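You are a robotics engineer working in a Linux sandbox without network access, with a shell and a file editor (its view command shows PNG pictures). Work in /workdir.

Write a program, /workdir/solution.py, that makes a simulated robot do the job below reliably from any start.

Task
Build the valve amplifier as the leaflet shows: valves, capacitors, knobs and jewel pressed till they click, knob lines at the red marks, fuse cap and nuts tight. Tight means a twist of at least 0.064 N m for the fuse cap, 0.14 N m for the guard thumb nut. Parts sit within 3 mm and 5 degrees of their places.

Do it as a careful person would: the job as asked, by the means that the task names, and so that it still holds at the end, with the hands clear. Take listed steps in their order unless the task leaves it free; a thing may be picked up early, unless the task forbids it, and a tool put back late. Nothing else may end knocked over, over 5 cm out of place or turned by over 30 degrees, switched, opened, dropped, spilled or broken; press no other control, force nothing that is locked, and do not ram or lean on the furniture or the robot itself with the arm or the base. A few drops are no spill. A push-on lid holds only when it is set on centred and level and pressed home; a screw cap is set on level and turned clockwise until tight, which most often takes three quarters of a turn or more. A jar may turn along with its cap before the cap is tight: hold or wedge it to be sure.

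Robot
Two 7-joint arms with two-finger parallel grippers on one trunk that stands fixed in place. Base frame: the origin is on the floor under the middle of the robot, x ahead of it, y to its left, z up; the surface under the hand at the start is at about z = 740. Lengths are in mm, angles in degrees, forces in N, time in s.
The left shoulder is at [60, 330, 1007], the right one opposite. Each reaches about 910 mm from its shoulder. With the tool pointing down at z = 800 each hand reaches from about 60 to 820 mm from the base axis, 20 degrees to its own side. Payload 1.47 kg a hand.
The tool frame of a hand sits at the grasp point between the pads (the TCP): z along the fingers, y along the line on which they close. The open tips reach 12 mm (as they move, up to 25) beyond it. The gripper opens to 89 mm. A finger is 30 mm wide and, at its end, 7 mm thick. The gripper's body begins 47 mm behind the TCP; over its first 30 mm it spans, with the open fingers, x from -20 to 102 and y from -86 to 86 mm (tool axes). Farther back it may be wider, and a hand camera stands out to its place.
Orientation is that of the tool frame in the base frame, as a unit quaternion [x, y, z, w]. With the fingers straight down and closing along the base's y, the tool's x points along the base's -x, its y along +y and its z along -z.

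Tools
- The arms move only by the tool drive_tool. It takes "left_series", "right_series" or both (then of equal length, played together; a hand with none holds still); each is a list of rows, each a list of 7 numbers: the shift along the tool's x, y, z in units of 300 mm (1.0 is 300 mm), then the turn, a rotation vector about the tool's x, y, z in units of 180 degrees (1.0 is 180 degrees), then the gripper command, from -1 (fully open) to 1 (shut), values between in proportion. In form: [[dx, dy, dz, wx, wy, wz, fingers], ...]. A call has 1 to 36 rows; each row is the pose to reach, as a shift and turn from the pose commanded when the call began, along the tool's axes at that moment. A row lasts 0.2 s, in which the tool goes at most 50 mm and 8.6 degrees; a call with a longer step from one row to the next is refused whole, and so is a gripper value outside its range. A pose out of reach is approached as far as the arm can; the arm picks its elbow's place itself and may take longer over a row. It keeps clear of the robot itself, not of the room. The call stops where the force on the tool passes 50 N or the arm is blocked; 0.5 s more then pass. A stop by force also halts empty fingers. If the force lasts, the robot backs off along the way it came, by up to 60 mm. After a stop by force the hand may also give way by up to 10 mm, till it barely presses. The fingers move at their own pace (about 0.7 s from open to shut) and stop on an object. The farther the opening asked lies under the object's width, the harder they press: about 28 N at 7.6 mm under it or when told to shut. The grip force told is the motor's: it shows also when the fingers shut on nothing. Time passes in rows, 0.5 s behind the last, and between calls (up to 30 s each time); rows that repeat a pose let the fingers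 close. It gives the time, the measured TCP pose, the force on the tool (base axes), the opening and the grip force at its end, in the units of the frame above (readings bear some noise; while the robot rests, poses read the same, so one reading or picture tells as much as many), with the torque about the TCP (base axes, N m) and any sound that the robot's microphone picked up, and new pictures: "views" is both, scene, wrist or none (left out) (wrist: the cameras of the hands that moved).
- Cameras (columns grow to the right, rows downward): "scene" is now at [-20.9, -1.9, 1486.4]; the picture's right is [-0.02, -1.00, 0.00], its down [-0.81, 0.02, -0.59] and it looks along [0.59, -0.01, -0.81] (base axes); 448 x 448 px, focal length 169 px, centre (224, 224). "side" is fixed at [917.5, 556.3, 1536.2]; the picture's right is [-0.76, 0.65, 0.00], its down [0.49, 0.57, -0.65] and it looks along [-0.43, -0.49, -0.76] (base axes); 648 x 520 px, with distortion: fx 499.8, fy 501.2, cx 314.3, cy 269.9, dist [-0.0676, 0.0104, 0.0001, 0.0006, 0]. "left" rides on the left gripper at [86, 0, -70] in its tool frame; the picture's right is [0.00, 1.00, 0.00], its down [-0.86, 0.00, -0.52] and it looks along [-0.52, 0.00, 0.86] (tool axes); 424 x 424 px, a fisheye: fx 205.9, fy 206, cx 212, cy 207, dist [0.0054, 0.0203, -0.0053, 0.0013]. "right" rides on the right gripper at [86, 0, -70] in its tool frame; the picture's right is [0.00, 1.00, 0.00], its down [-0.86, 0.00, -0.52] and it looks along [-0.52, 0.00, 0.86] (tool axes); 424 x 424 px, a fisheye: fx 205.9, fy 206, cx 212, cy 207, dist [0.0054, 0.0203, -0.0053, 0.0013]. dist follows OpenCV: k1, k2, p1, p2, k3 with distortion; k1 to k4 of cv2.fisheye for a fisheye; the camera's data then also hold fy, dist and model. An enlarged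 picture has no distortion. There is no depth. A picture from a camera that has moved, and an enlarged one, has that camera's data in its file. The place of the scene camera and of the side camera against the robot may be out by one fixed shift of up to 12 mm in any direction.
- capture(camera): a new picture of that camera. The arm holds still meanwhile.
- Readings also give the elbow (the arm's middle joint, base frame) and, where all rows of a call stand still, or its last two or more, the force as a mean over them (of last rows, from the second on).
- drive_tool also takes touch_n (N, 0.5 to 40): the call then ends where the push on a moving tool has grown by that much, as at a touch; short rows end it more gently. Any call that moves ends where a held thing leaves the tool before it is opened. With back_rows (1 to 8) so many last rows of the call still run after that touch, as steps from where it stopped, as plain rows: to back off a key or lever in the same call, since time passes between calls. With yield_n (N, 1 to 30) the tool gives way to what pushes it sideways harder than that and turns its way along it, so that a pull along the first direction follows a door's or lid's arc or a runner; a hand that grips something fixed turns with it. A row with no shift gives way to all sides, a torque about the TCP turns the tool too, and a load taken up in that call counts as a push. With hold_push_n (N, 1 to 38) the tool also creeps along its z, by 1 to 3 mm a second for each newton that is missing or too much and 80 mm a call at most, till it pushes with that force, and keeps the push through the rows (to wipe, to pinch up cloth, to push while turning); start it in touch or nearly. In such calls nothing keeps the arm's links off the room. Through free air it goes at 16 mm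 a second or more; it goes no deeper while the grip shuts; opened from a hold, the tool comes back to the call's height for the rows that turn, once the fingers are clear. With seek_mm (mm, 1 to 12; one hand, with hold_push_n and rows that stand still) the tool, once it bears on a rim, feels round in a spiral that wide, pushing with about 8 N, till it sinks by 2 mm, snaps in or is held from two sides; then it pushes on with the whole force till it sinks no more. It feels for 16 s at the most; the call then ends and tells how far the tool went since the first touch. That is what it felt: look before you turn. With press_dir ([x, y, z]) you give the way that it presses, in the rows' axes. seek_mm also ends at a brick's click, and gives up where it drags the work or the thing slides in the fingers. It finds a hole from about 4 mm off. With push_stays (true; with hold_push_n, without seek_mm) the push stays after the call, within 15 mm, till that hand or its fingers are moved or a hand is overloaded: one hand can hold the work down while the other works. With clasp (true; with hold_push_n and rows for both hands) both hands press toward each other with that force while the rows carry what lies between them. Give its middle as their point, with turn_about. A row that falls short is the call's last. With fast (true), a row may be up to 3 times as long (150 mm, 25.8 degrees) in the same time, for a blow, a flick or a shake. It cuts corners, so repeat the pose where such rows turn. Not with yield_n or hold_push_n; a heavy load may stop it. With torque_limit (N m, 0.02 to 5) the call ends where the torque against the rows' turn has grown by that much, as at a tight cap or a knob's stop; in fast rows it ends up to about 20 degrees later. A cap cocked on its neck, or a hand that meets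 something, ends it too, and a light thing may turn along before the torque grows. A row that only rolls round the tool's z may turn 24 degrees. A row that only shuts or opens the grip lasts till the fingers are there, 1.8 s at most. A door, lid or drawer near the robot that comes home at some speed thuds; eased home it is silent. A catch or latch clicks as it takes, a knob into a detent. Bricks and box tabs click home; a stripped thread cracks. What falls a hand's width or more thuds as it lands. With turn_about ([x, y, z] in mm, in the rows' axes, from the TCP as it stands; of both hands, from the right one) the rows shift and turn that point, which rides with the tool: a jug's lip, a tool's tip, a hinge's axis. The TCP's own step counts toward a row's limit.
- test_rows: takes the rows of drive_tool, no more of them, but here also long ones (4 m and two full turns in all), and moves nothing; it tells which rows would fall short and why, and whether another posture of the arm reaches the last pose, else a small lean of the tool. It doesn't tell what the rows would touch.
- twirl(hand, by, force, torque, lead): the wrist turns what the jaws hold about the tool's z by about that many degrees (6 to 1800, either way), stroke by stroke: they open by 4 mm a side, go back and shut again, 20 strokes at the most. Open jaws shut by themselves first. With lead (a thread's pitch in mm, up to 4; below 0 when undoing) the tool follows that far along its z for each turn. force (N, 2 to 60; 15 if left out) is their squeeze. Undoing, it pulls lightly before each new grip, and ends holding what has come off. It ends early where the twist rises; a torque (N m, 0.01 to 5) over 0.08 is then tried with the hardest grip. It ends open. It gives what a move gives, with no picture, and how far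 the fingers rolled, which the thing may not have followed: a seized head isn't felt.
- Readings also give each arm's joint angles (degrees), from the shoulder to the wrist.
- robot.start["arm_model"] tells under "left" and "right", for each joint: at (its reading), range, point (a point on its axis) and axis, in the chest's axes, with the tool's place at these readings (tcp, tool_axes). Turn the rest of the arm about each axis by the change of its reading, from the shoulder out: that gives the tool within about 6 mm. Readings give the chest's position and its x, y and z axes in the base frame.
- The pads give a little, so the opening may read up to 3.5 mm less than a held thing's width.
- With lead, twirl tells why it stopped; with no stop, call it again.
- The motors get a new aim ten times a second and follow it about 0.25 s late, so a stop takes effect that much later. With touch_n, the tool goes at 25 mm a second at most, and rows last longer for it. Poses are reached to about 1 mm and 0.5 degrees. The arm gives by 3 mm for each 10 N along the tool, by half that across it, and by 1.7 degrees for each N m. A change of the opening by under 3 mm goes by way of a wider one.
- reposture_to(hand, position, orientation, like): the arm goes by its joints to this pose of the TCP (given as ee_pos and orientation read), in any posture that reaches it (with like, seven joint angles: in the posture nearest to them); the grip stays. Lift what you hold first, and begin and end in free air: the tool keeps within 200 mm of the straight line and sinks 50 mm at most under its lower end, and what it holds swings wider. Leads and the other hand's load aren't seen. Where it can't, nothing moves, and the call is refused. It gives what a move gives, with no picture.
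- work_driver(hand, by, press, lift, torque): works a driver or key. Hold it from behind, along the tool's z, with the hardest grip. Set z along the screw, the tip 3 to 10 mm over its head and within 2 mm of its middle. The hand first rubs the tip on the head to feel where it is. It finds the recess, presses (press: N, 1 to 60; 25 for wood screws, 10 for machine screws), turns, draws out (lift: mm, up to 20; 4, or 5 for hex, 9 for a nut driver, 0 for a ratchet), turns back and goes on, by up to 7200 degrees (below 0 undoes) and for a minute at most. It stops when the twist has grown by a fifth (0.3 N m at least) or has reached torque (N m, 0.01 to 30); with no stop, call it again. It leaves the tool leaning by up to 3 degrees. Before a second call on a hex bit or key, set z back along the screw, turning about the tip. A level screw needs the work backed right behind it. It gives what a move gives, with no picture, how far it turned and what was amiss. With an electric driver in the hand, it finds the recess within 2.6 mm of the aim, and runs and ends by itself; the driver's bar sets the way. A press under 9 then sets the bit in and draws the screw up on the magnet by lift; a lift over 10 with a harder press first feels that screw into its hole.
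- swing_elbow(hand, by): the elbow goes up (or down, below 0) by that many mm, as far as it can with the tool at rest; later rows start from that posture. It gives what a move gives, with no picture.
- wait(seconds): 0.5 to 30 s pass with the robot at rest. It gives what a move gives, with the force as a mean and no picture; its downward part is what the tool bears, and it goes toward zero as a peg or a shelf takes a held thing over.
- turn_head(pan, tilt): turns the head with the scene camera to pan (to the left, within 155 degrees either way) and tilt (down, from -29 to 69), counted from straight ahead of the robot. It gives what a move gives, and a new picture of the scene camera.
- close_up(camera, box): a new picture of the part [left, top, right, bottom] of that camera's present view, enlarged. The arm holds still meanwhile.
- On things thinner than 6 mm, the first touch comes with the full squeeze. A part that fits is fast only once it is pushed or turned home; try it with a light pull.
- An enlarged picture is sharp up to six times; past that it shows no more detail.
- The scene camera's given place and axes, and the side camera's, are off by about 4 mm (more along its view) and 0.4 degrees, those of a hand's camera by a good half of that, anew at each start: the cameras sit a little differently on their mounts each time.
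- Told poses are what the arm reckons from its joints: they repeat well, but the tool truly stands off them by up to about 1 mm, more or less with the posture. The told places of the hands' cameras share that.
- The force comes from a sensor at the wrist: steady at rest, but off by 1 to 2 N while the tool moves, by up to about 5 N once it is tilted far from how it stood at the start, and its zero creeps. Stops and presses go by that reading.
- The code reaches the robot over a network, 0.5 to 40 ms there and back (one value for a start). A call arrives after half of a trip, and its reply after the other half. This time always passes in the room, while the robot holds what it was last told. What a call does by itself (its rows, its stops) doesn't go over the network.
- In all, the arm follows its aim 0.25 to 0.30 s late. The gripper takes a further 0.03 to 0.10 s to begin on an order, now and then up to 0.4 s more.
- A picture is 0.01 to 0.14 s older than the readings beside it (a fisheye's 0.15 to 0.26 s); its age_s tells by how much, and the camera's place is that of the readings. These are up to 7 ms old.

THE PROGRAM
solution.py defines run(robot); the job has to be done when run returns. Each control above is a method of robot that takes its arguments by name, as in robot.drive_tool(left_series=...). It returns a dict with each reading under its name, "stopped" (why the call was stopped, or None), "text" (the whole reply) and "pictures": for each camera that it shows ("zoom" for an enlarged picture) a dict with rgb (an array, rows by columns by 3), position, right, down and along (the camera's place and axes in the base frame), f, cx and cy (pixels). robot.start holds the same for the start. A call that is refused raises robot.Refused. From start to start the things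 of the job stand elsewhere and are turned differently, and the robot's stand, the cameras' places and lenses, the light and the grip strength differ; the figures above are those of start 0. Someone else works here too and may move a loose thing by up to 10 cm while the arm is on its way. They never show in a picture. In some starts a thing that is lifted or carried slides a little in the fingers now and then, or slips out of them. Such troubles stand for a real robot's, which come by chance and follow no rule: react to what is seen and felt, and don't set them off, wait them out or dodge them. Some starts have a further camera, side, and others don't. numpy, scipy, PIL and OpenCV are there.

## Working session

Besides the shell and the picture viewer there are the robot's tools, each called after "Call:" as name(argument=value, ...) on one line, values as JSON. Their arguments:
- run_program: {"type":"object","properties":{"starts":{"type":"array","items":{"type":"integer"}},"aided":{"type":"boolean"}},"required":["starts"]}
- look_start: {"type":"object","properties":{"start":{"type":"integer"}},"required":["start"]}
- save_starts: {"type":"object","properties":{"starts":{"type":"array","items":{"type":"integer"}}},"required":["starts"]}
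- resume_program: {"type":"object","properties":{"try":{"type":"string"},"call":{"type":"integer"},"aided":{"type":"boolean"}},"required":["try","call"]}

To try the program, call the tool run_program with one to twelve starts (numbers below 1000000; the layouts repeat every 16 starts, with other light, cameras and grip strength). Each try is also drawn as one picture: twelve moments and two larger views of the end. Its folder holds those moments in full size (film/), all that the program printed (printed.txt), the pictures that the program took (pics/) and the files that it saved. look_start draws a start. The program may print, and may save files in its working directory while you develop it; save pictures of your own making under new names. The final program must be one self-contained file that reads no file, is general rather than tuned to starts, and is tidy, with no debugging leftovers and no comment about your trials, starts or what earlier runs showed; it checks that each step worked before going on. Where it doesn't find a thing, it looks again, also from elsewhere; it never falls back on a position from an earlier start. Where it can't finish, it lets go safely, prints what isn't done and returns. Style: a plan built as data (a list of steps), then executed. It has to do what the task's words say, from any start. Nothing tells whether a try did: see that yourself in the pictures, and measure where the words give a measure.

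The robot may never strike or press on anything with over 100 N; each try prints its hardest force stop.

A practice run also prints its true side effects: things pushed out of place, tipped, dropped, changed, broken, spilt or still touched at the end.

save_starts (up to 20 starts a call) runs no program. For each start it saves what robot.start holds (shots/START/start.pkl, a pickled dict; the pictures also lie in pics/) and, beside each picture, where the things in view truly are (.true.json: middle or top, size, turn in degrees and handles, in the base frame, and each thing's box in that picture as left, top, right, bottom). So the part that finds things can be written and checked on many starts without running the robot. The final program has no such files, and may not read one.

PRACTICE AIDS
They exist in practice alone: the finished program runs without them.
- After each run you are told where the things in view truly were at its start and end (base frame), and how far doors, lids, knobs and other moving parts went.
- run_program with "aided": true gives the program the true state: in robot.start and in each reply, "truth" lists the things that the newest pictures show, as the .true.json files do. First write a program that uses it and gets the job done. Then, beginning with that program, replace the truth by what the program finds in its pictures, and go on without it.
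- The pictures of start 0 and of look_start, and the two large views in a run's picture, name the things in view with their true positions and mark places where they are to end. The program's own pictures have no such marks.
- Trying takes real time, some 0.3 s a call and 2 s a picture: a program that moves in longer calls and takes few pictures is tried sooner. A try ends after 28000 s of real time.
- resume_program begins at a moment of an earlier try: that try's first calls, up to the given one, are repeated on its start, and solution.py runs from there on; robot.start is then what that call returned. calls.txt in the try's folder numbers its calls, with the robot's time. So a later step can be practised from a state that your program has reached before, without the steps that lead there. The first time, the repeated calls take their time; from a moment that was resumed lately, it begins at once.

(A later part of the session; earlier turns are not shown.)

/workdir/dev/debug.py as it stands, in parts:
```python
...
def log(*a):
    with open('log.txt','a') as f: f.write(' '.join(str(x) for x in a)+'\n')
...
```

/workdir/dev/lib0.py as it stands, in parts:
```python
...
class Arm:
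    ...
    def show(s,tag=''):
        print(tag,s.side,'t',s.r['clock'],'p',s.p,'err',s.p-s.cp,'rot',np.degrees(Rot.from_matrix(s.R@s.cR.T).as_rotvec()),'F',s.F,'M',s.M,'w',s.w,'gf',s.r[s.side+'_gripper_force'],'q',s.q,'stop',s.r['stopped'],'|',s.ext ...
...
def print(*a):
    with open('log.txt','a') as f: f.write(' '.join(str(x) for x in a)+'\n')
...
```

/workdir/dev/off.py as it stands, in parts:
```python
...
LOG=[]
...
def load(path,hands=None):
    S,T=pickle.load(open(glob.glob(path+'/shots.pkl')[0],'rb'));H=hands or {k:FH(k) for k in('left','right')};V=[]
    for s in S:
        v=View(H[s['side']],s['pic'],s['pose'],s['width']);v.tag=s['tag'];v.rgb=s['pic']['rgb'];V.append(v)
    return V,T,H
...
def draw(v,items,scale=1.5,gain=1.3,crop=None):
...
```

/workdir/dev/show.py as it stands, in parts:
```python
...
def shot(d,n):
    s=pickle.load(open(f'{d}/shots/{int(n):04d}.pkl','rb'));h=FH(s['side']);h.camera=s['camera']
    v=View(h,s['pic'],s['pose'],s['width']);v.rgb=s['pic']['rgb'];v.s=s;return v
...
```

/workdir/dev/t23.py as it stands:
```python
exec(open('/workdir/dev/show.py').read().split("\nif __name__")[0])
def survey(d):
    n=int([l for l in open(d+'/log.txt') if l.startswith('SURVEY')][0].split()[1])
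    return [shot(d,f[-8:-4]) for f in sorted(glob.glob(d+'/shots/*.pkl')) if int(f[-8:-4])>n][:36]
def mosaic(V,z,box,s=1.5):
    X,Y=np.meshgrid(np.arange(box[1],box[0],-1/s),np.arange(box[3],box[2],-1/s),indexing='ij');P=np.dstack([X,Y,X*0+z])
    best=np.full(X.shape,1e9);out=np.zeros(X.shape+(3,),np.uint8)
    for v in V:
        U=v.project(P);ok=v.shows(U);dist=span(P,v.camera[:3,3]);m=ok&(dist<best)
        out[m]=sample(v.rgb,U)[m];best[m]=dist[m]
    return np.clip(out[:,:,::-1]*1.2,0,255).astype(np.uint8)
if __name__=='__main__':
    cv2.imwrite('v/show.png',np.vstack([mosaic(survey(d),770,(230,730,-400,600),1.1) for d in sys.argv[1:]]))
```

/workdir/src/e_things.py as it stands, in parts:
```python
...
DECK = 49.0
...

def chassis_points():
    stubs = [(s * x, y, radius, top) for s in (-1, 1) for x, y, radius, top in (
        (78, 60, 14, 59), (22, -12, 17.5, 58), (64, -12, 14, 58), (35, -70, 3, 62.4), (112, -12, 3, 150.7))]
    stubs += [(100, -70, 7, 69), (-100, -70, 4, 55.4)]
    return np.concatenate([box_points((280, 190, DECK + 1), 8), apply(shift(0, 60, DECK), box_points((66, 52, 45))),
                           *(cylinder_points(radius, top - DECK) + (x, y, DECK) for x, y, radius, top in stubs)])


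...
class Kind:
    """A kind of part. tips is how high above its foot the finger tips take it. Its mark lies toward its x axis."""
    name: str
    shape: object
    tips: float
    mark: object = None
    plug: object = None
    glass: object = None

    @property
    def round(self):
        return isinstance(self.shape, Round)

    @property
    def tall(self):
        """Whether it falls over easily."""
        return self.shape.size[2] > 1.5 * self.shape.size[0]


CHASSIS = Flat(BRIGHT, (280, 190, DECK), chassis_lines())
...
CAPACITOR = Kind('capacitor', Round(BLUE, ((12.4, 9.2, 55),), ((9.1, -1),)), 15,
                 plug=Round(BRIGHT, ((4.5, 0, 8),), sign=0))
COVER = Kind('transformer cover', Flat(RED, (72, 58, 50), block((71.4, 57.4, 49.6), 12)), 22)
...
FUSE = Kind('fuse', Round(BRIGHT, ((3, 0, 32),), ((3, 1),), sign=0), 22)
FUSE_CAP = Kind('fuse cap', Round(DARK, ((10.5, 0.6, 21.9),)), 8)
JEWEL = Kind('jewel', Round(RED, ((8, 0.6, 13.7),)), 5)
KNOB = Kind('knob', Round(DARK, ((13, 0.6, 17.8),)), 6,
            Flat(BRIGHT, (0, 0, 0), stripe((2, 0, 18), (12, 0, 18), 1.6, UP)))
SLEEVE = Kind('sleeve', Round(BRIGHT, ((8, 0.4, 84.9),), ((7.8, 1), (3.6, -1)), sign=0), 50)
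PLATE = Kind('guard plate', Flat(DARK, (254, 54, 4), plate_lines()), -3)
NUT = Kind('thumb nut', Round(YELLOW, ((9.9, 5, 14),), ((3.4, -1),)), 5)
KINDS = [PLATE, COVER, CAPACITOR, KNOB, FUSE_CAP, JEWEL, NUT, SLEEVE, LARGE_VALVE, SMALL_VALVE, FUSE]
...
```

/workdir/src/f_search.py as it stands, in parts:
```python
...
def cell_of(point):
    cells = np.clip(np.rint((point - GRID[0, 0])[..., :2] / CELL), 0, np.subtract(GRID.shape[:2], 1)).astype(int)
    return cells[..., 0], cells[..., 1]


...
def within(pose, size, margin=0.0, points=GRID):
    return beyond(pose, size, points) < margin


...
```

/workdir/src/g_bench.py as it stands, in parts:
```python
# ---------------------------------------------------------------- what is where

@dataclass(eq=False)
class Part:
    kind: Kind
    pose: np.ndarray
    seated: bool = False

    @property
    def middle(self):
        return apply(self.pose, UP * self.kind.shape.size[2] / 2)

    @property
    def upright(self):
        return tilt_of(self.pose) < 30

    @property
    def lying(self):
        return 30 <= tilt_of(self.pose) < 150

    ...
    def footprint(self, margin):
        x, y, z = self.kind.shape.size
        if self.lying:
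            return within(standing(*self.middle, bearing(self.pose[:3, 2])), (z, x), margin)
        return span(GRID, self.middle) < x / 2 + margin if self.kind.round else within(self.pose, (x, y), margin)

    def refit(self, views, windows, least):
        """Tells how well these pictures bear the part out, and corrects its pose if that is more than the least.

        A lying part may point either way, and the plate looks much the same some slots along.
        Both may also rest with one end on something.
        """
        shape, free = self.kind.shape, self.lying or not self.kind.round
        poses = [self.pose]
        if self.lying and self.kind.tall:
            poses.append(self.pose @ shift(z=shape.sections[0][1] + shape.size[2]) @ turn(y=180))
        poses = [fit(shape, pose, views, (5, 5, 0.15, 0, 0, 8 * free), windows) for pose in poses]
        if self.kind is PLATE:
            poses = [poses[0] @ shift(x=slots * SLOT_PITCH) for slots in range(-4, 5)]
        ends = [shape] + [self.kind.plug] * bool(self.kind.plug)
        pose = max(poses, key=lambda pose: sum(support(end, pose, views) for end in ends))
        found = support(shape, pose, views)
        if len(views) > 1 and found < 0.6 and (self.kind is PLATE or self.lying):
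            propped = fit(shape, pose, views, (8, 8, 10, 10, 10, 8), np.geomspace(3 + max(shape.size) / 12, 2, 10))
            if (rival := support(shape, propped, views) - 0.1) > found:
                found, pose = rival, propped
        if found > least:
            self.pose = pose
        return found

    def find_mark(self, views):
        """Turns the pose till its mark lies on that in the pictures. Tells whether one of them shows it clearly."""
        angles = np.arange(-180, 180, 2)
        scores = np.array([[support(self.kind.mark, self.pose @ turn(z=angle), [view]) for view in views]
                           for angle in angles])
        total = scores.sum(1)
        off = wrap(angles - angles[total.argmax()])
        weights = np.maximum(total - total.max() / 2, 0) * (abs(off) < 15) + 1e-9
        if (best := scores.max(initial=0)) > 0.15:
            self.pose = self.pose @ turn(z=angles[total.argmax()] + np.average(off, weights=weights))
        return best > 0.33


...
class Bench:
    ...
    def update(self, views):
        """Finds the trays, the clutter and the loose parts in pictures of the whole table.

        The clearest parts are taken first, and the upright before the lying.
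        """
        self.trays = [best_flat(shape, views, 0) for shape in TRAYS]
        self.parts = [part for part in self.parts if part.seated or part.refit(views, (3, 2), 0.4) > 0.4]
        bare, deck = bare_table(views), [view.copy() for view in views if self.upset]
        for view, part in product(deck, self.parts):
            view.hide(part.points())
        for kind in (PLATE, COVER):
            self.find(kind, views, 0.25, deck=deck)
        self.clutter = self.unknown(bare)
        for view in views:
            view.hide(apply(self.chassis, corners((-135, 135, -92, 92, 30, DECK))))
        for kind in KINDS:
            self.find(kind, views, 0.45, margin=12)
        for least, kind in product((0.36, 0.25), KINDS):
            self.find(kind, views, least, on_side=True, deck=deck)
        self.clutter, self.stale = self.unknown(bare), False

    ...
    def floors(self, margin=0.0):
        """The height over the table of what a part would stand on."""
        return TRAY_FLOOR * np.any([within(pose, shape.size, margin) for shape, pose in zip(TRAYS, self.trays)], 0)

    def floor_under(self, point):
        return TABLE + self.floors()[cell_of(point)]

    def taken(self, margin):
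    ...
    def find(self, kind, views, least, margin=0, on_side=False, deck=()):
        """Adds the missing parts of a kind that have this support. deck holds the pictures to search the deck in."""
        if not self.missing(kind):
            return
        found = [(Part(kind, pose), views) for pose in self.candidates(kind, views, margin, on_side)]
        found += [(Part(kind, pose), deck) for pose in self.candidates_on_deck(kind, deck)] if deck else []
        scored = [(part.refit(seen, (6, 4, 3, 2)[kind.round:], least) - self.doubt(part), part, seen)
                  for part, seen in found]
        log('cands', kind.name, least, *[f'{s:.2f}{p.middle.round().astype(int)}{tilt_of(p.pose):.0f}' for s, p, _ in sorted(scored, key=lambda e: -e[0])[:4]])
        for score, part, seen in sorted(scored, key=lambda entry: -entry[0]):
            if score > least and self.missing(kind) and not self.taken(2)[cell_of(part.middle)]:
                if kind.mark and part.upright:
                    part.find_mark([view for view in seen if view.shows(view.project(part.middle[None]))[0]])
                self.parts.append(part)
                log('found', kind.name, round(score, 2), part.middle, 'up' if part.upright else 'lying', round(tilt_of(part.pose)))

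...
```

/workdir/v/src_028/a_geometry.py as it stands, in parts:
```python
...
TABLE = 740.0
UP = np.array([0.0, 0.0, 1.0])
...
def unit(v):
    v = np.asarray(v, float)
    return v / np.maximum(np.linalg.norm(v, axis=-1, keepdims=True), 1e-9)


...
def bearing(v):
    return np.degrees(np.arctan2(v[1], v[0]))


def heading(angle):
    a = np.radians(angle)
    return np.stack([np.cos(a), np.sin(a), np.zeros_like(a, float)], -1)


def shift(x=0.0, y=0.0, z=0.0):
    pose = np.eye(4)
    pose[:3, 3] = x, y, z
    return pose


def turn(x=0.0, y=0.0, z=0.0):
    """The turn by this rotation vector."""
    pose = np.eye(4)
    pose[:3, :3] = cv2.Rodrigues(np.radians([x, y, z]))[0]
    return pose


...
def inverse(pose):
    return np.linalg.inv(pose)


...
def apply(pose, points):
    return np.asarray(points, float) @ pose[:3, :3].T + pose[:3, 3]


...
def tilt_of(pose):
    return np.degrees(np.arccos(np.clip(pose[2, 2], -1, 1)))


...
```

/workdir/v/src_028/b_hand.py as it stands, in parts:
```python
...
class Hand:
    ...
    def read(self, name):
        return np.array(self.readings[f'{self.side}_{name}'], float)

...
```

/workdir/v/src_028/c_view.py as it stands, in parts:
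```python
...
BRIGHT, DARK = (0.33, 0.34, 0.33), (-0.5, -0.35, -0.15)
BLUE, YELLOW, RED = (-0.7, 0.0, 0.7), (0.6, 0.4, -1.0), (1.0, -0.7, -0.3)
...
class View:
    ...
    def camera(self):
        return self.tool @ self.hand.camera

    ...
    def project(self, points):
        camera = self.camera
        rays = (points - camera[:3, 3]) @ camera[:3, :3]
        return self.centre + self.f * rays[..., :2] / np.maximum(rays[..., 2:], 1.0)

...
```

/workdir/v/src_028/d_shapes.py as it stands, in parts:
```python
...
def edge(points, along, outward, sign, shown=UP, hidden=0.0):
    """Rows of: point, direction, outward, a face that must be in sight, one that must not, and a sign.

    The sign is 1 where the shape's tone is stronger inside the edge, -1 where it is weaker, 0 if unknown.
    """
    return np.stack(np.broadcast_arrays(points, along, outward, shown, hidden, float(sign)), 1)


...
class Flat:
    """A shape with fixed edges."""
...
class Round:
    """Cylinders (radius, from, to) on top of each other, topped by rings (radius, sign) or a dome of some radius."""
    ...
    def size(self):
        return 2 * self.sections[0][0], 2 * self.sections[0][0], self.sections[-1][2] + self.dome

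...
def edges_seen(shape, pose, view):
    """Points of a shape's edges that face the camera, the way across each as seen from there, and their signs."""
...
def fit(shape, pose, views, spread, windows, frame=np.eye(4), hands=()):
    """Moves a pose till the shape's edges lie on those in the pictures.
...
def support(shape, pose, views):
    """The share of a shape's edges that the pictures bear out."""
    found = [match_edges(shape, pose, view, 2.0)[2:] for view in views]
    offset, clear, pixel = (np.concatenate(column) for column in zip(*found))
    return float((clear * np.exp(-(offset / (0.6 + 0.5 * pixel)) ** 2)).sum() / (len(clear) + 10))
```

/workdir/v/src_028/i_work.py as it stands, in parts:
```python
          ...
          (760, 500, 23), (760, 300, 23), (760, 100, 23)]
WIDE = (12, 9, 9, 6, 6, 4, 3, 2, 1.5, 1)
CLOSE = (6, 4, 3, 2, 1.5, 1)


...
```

```bash
cd /workdir && cat dev/show.py mont.py; ls runs/033_start40/shots/*.part | wc -l; ls runs/029_start42/shots | wc -l; grep -E "DROP|SURVEY|TROUB" runs/029_start42/log.txt runs/03[012]*/log.txt
```

```text
import sys,pickle,cv2,numpy as np
sys.path.insert(0,'/workdir')
exec(open('/workdir/dev/off.py').read())
def shot(d,n):
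    s=pickle.load(open(f'{d}/shots/{int(n):04d}.pkl','rb'));h=FH(s['side']);h.camera=s['camera']
    v=View(h,s['pic'],s['pose'],s['width']);v.rgb=s['pic']['rgb'];v.s=s;return v
if __name__=='__main__':
    d=sys.argv[1];ims=[];plain='-p' in sys.argv
    for n in [a for a in sys.argv[2:] if a!='-p']:
        v=shot(d,n);s=v.s
        items=[] if plain else [(KINDS[k].shape,p) for k,p,se in s['parts'] if not (s['load'] and False)]+([(CHASSIS,s['chassis'])] if s['chassis'] is not None else [])
        if s['load'] and not plain: items.append((KINDS[s['load'][0]].shape,s['pose']@s['load'][1]))
        im=draw(v,items,scale=1.0);im=cv2.resize(im,(500,500));cv2.putText(im,n,(5,20),0,.7,(255,255,0),2);ims.append(im)
    c=min(len(ims),3);ims+=[0*ims[0]]*(-len(ims)%c)
    cv2.imwrite('v/show.png',np.vstack([np.hstack(ims[i:i+c]) for i in range(0,len(ims),c)]))
import sys,cv2,numpy as np
def mont(files,out,cols=3,scale=1.0,label=True):
    ims=[cv2.imread(f) if isinstance(f,str) else f for f in files]
    ims=[cv2.resize(i,None,fx=scale,fy=scale,interpolation=cv2.INTER_CUBIC if scale>1 else cv2.INTER_AREA) for i in ims]
    h=max(i.shape[0] for i in ims);w=max(i.shape[1] for i in ims)
    rows=(len(ims)+cols-1)//cols
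    M=np.zeros((rows*h,cols*w,3),np.uint8)
    for k,i in enumerate(ims):
        r,c=divmod(k,cols);M[r*h:r*h+i.shape[0],c*w:c*w+i.shape[1]]=i
        if label and isinstance(files[k],str):
            cv2.putText(M,files[k].split('/')[-1][:-4],(c*w+3,r*h+14),0,0.45,(0,255,255),1)
    cv2.imwrite(out,M)
if __name__=='__main__':
    mont(sys.argv[4:],sys.argv[1],int(sys.argv[2]),float(sys.argv[3]))
30
25
runs/029_start42/log.txt:DROP transformer cover 226 [-50.  15. 302.] tilt 0 [1017.0, 1067.0] 129
runs/029_start42/log.txt:TROUBLE the transformer cover is not where it was seen
runs/029_start42/log.txt:DROP knob 161 [113. -99.  15.] tilt 0 [746.0, 764.0] 156
runs/029_start42/log.txt:DROP knob 173 [-158.  -98.    9.] tilt 0 [740.0, 758.0] 177
runs/029_start42/log.txt:DROP knob 131 [ 49. -36.   9.] tilt 0 [740.0, 758.0] 198
runs/029_start42/log.txt:TROUBLE the knob is not where it was seen
runs/029_start42/log.txt:DROP fuse cap 250 [-117.  -92.   11.] tilt 90 [737.0, 764.0] 223
runs/030_start40/log.txt:DROP fuse False [456. 600. 740.]
runs/030_start40/log.txt:DROP fuse cap False [456. 600. 740.]
runs/030_start40/log.txt:DROP jewel True [421.57  53.36 740.  ]
runs/030_start40/log.txt:DROP knob True [484.66  85.12 740.  ]
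runs/030_start40/log.txt:DROP sleeve True [499.71  94.35 740.  ]
runs/030_start40/log.txt:DROP thumb nut False [411. 198. 740.]
runs/030_start40/log.txt:SURVEY 470
runs/031_start43/log.txt:DROP small valve True [556.76  38.1  740.  ]
runs/031_start43/log.txt:TROUBLE the large valve is out of reach
runs/031_start43/log.txt:DROP fuse cap True [554.89  12.76 740.  ]
runs/031_start43/log.txt:DROP knob False [ 504. -150.  740.]
runs/031_start43/log.txt:DROP sleeve False [534. 249. 740.]
runs/031_start43/log.txt:DROP thumb nut False [534. 249. 740.]
runs/031_start43/log.txt:SURVEY 362
runs/032_start41/log.txt:DROP capacitor False [ 588. -129.  740.]
runs/032_start41/log.txt:DROP small valve True [385.31  -4.59 740.  ]
runs/032_start41/log.txt:DROP large valve False [ 588. -129.  740.]
runs/032_start41/log.txt:DROP knob False [ 594. -126.  740.]
runs/032_start41/log.txt:DROP thumb nut True [475.62  14.23 740.  ]
runs/032_start41/log.txt:DROP jewel True [429.39  11.63 740.  ]
runs/032_start41/log.txt:SURVEY 245
```

```bash
cd /workdir && cat > dev/t25.py <<'E'
exec(open('/workdir/dev/show.py').read().split("\nif __name__")[0])
ims=[]
for f in sorted(glob.glob('runs/033_start40/shots/*.part')):
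    k,pose,name=pickle.load(open(f,'rb'));v=shot('runs/033_start40',f[-9:-5])
    u=v.project(apply(pose,UP*KINDS[k].shape.size[2]/2))
    im=cv2.getRectSubPix(np.clip(v.rgb[:,:,::-1]*1.5,0,255).astype(np.uint8),(230,230),tuple(u));cv2.putText(im,f'{f[-9:-5]} {name}',(2,14),0,0.5,(0,255,0));ims.append(im)
while len(ims)%6: ims.append(ims[0]*0)
cv2.imwrite('v/show.png',np.vstack([np.hstack(ims[i:i+6]) for i in range(0,len(ims),6)]))
print(v.rgb.shape)
E
python3 dev/t25.py
```

```text
(424, 424, 3)
```

View /workdir/v/show.png

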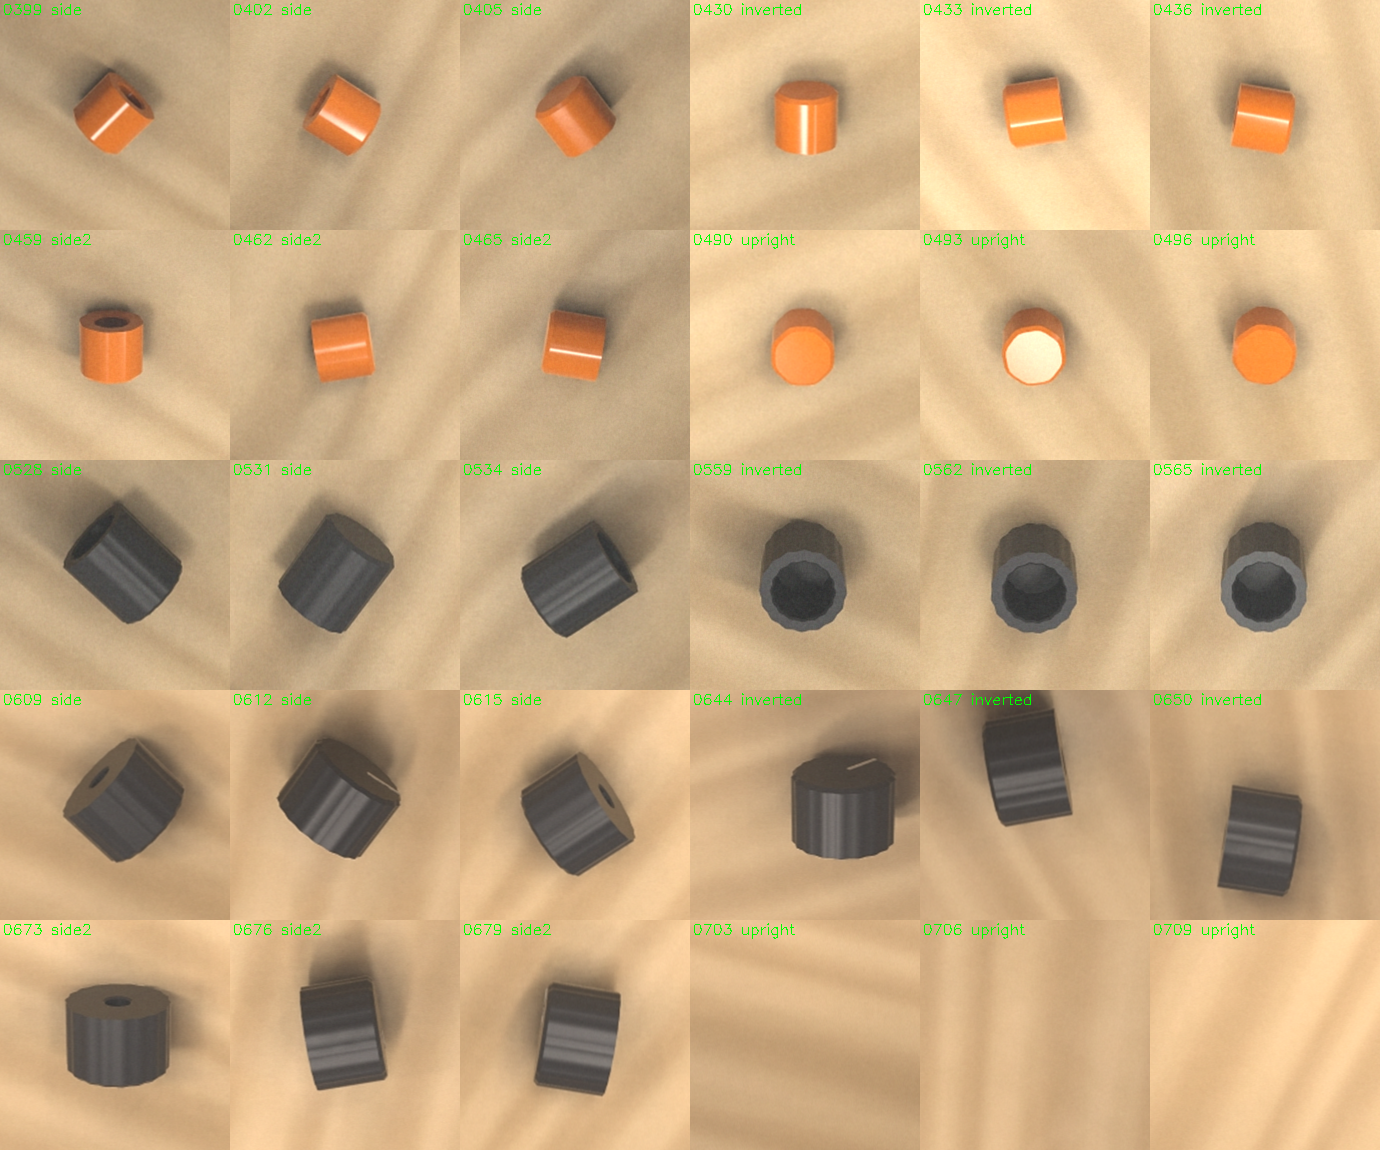

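```bash
cd /workdir && python3 dev/t23.py runs/030_start40 runs/031_start43 runs/032_start41; python3 - <<'E'
import pickle,glob
for d in ('030_start40','031_start43','032_start41'):
    s=pickle.load(open(sorted(glob.glob(f'/workdir/runs/{d}/shots/*.pkl'))[-1],'rb'));print(d,s['truth'] is not None)
    seen={}
    for f in sorted(glob.glob(f'/workdir/runs/{d}/shots/*.pkl'))[-36:]:
        for t in pickle.load(open(f,'rb'))['truth'] or []: seen[t['name']]=t
    print([(n,[round(x) for x in t['centre']],t['tilt']) for n,t in seen.items()])
E
```

```text
030_start40 True
[('amplifier chassis', [495, 30, 815], 0), ('guard plate', [700, 335, 757], 0), ('transformer cover', [515, -27, 814], 0), ('fuse', [422, 566, 743], 90), ('spacer sleeve', [261, 101, 747], 90), ('fuse cap', [-148, 157, 56], 90), ('guard thumb nut', [573, 167, 750], 90), ('large valve', [511, 50, 826], 0), ('small valve', [430, 23, 817], 0), ('capacitor', [441, -52, 819], 1), ('pointer knob', [475, 169, 749], 0)]
031_start43 True
[('amplifier chassis', [565, 38, 815], 0), ('guard plate', [848, 380, 757], 0), ('transformer cover', [544, -19, 814], 0), ('fuse', [693, 289, 762], 0), ('spacer sleeve', [771, 292, 788], 0), ('fuse cap', [588, 71, 800], 90), ('guard thumb nut', [574, 484, 747], 0), ('large valve', [914, -163, 776], 0), ('small valve', [518, 32, 816], 0), ('capacitor', [471, 8, 818], 1), ('pointer knob', [661, -127, 755], 0)]
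032_start41 True
[('amplifier chassis', [425, -34, 815], 0), ('guard plate', [650, 285, 757], 0), ('transformer cover', [663, 93, 765], 0), ('fuse', [492, 200, 762], 0), ('spacer sleeve', [570, 200, 788], 0), ('fuse cap', [466, 299, 757], 0), ('guard thumb nut', [489, 126, 750], 90), ('large valve', [793, -341, 776], 0), ('small valve', [330, 79, 752], 91), ('capacitor', [539, -148, 753], 90), ('pointer knob', [534, -247, 755], 0)]
```

View /workdir/v/show.png

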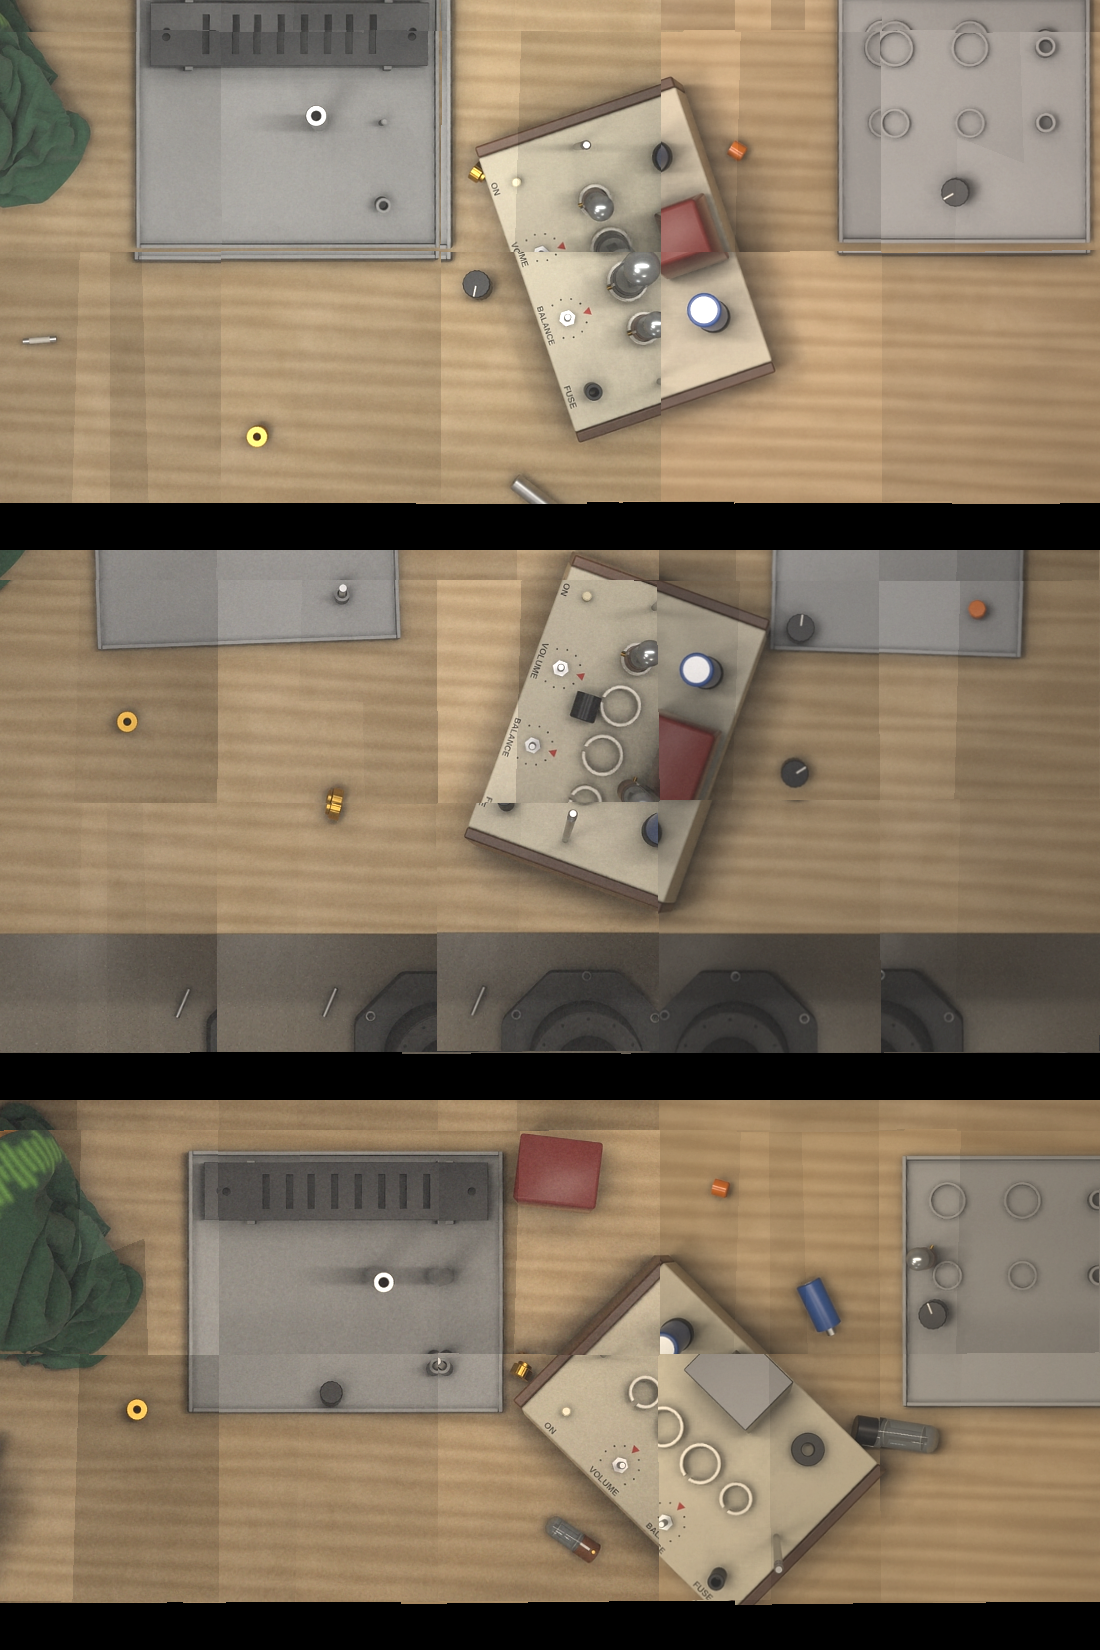

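```bash
cd /workdir && cp -r src v/src_ctx9a && python3 - <<'E'
import re
def sub(f,a,b,n=1):
    s=open(f).read();assert s.count(a)==n,(f,a,s.count(a));open(f,'w').write(s.replace(a,b))
f='src/e_things.py'
sub(f,'''    """A kind of part. tips is how high above its foot the finger tips take it. Its mark lies toward its x axis."""
''','''    """A kind of part. tips is how high above its foot the finger tips take it.

    Its mark lies toward its x axis, and foot is what tells its foot from its top.
    """
''')
sub(f,"    plug: object = None\n","    foot: object = None\n")
sub(f,"plug=Round(BRIGHT","foot=Round(BRIGHT")
sub(f,'''def chassis_points():''','''def bore(radius):
    """The edge of a hole in a part's foot."""
    around = heading(np.arange(0, 360, 12))
    return Flat(BRIGHT, (0, 0, 0), edge(radius * around, np.cross(UP, around), around, -1, shown=-UP))


def chassis_points():''')
sub(f,"((10.5, 0.6, 21.9),)), 8)","((10.5, 0.6, 21.9),)), 8, foot=bore(7.6))")
sub(f,"((8, 0.6, 13.7),)), 5)","((8, 0.6, 13.7),)), 5, foot=bore(4.3))")
sub(f,"1.6, UP)))","1.6, UP)), bore(3.3))")
sub(f,"((3.4, -1),)), 5)","((3.4, -1),)), 5, foot=Round(YELLOW, ((6, 0, 5),), sign=0))")
f='src/g_bench.py'
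sub(f,'''class Part:
    kind: Kind
    pose: np.ndarray
    seated: bool = False
''','''class Part:
    """A part and its pose. tumbled tells that it may have fallen, and lie any way up."""
    kind: Kind
    pose: np.ndarray
    seated: bool = False
    tumbled: bool = False
''')
sub(f,'''    def refit(self, views, windows, least):''','''    def foot_shown(self, pose, views):
        """What the pictures say for or against the foot being where this pose has it."""
        foot = self.kind.foot
        facing = [view for view in views if foot and edges_seen(foot, pose, view)[2].size]
        return support(foot, pose, facing) - 0.2 if facing else 0.0

    def refit(self, views, windows, least):''')
sub(f,"if self.lying and self.kind.tall:","if self.lying:")
sub(f,'''        ends = [shape] + [self.kind.plug] * bool(self.kind.plug)
        pose = max(poses, key=lambda pose: sum(support(end, pose, views) for end in ends))
''','''        pose = max(poses, key=lambda pose: support(shape, pose, views) + self.foot_shown(pose, views))
''')
sub(f,'''    def find_mark(self, views):''','''    def find_attitude(self, views, floor):
        """Finds out whether a round part stands on this floor, on its foot or its top, or lies on it."""
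        shape, place = self.kind.shape, np.array([*self.middle[:2], floor])
        poses = [self.pose, shift(*place)] + [shift(*place + shape.size[2] * UP) @ turn(y=180)] * bool(self.kind.foot)
        poses += [lying(shape, place + shape.size[0] / 2 * UP, direction) for direction in range(0, 180, 30)]
        rivals = [Part(self.kind, pose) for pose in poses]
        log('attitudes', *[f'{r.refit(views, CLOSE, 0):.2f}{r.foot_shown(r.pose, views):+.2f}@{tilt_of(r.pose):.0f}' for r in [Part(self.kind, pose) for pose in poses]])
        self.pose = max(rivals, key=lambda rival: rival.refit(views, CLOSE, 0)
                        + rival.foot_shown(rival.pose, views) / 2).pose

    def find_mark(self, views):''')
sub(f,'''# ---------------------------------------------------------------- what is where
''','''# ---------------------------------------------------------------- what is where

WIDE = (12, 9, 9, 6, 6, 4, 3, 2, 1.5, 1)
CLOSE = (6, 4, 3, 2, 1.5, 1)

''')
sub(f,'''        The clearest parts are taken first, and the upright before the lying.
''','''        The clearest parts are taken first, and unless something has fallen the upright before the lying.
''')
sub(f,'''        for kind in KINDS:
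            self.find(kind, views, 0.45, margin=12)
''','''        for kind in () if self.upset else KINDS:
            self.find(kind, views, 0.45, margin=12)
''')
sub(f,'''        return TABLE + self.floors()[cell_of(point)]
''','''        return TABLE + (DECK if within(self.chassis, CHASSIS.size, 0, point) else self.floors()[cell_of(point)])
''')
sub(f,'''                self.parts.append(part)
''','''                part.tumbled = self.upset and kind.round
                self.parts.append(part)
''')
f='src/i_work.py'
sub(f,'''WIDE = (12, 9, 9, 6, 6, 4, 3, 2, 1.5, 1)
CLOSE = (6, 4, 3, 2, 1.5, 1)
''','')
E
cat > dev/t26.py <<'E'
exec(open('/workdir/dev/show.py').read().split("\nif __name__")[0])
d=sys.argv[1]
F=sorted(glob.glob(d+'/shots/*.part'))
for i in range(0,len(F),3):
    k,pose,name=pickle.load(open(F[i],'rb'));V=[shot(d,f[-9:-5]) for f in F[i:i+3]]
    p=Part(KINDS[k],pose);p=Part(KINDS[k],shift(*p.middle[:2]+(2,-2),740));LOG.clear();t=time.time()
    p.find_attitude(V,740);print(KINDS[k].name,name,'->',round(tilt_of(p.pose)),round(bearing(p.pose[:3,2])),'was',round(tilt_of(pose)),round(bearing(pose[:3,2])),LOG[0],round(time.time()-t,1))
E
python3 dev/t26.py runs/033_start40
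```

```text
jewel side -> 90 170 was 90 169 attitudes 0.38+0.00@0 0.38+0.00@0 0.37-0.17@180 0.72+0.16@90 0.62+0.23@91 0.59-0.08@90 0.62-0.07@90 0.29-0.03@88 0.72+0.13@90 0.6
jewel inverted -> 90 -28 was 91 -28 attitudes 0.47+0.00@0 0.47+0.00@0 0.45-0.17@180 0.68+0.22@90 0.39-0.19@81 0.41+0.11@99 0.42-0.07@80 0.65+0.25@92 0.70+0.20@90 0.6
jewel side2 -> 90 34 was 91 -146 attitudes 0.44+0.00@0 0.44+0.00@0 0.42-0.15@180 0.60+0.16@91 0.64+0.15@90 0.63+0.14@90 0.41+0.04@81 0.44+0.16@100 0.42-0.14@81 0.6
jewel upright -> 0 39 was 0 130 attitudes 0.78+0.00@0 0.78+0.00@0 0.73-0.19@180 0.38+0.07@90 0.41+0.04@90 0.43+0.10@90 0.41-0.02@90 0.37+0.06@90 0.40+0.08@90 0.7
fuse cap side -> 90 -101 was 90 -101 attitudes 0.25+0.00@0 0.25+0.00@0 0.24-0.08@180 0.30+0.12@80 0.17+0.02@90 0.63+0.27@90 0.63+0.24@90 0.49+0.10@89 0.21-0.02@90 0.6
fuse cap inverted -> 180 61 was 180 179 attitudes 0.78+0.00@0 0.78+0.00@0 0.72+0.54@180 0.31-0.05@90 0.32+0.03@90 0.30-0.04@90 0.27+0.05@90 0.32-0.01@90 0.30-0.03@90 0.7
knob side -> 91 -114 was 90 -114 attitudes 0.29+0.00@0 0.29+0.00@0 0.29-0.12@180 0.34-0.14@90 0.71+0.47@91 0.77+0.21@90 0.78+0.22@90 0.36-0.15@90 0.36-0.15@90 0.6
knob inverted -> 90 -18 was 90 -19 attitudes 0.26+0.00@0 0.26+0.00@0 0.15-0.06@180 0.73+0.16@90 0.20-0.11@90 0.09-0.18@90 0.19-0.16@96 0.19-0.05@90 0.27+0.13@90 0.6
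knob side2 -> 90 22 was 90 -159 attitudes 0.37+0.00@0 0.37+0.00@0 0.36-0.10@180 0.75+0.19@90 0.74+0.19@90 0.69+0.30@90 0.25-0.10@90 0.26-0.15@90 0.24-0.13@90 0.6
knob upright -> 0 -1 was 28 -126 attitudes 0.00+0.00@0 0.00+0.00@0 0.01-0.20@180 0.00-0.20@90 0.00-0.20@90 0.00-0.20@90 0.00-0.20@90 0.00-0.20@90 0.00-0.20@90 0.7
```

```bash
cd /workdir && cat > dev/t27.py <<'E'
exec(open('/workdir/dev/show.py').read().split("\nif __name__")[0])
d=sys.argv[1]
F=sorted(glob.glob(d+'/shots/*.part'))
for i in range(0,len(F),3):
    k,pose,name=pickle.load(open(F[i],'rb'));V=[shot(d,f[-9:-5]) for f in F[i:i+3]];K=KINDS[k]
    p=Part(K,pose);p=Part(K,shift(*p.middle[:2]+(2,-2),740))
    p.find_attitude(V,740);print(K.name,name)
    for pose in p.pose,p.pose@shift(z=K.shape.size[2]+.6)@turn(y=180):
        o=f'   {bearing(pose[:3,2]):5.0f} {tilt_of(pose):4.0f}'
        for v in V:
            e=-unit(apply(inverse(pose),v.camera[:3,3]))[2]
            r0=K.foot.lines[0,0,0]
            if e>0: o+=f' | e{e:.2f} '+' '.join(f'{support(bore(r0+dr),pose,[v]):.2f}' for dr in(-.6,-.3,0,.3,.6))
        print(o)
E
python3 dev/t27.py runs/033_start40
```

```text
jewel side
     170   90 | e0.24 0.08 0.09 0.12 0.11 0.13 | e0.18 0.47 0.50 0.51 0.44 0.43
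     -10   90 | e0.28 0.04 0.04 0.04 0.04 0.04
jewel inverted
     -28   90 | e0.03 0.31 0.33 0.31 0.31 0.30 | e0.04 0.40 0.40 0.39 0.39 0.39
     152   90 | e0.34 0.05 0.04 0.05 0.08 0.10
jewel side2
      34   90 | e0.04 0.20 0.20 0.21 0.20 0.18 | e0.04 0.42 0.42 0.41 0.40 0.40
    -146   90 | e0.35 0.14 0.14 0.15 0.15 0.14
jewel upright
      39    0
    -141  180 | e0.93 0.01 0.02 0.02 0.01 0.01 | e0.93 0.00 0.00 0.00 0.00 0.00 | e0.93 0.02 0.02 0.02 0.02 0.02
fuse cap side
    -101   90 | e0.22 0.32 0.37 0.42 0.45 0.50 | e0.17 0.40 0.40 0.41 0.40 0.39
      79   90 | e0.27 0.22 0.25 0.27 0.29 0.33
fuse cap inverted
      61  180 | e0.93 0.22 0.44 0.64 0.71 0.53 | e0.93 0.26 0.47 0.64 0.68 0.56 | e0.93 0.27 0.44 0.57 0.60 0.52
    -119    0
knob side
    -114   91 | e0.25 0.55 0.58 0.60 0.55 0.47 | e0.20 0.53 0.56 0.58 0.58 0.49
      66   89 | e0.25 0.12 0.12 0.11 0.12 0.12
knob inverted
     -18   90 | e0.04 0.35 0.35 0.34 0.33 0.33 | e0.02 0.31 0.32 0.30 0.29 0.28
     162   90 | e0.34 0.09 0.08 0.08 0.08 0.07
knob side2
      22   90 | e0.04 0.41 0.41 0.41 0.41 0.41 | e0.03 0.24 0.26 0.27 0.27 0.28
    -158   90 | e0.34 0.33 0.33 0.29 0.26 0.23
knob upright
      -1    0
     179  180 | e0.93 0.00 0.00 0.00 0.00 0.00 | e0.93 0.00 0.00 0.00 0.00 0.00 | e0.92 0.00 0.00 0.00 0.00 0.00
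```

```bash
cd /workdir && cat > dev/t28.py <<'E'
exec(open('/workdir/dev/show.py').read().split("\nif __name__")[0])
d=sys.argv[1]
F=sorted(glob.glob(d+'/shots/*.part'));ims=[]
for i in (0,6,12,24):
    k,pose,name=pickle.load(open(F[i],'rb'));V=[shot(d,f[-9:-5]) for f in F[i:i+3]];K=KINDS[k]
    pose=fit(K.shape,pose,V,(5,5,.15,0,0,8),CLOSE)
    ims.append(np.hstack([draw(v,[(K.shape,pose),(K.foot,pose)][j:],scale=2.5,gain=1.6,crop=380) for v,j in zip([V[0]]+V,(0,1,1,1))]))
cv2.imwrite('v/show.png',np.vstack(ims))
E
python3 dev/t28.py runs/033_start40
```

```text
(no output)
```

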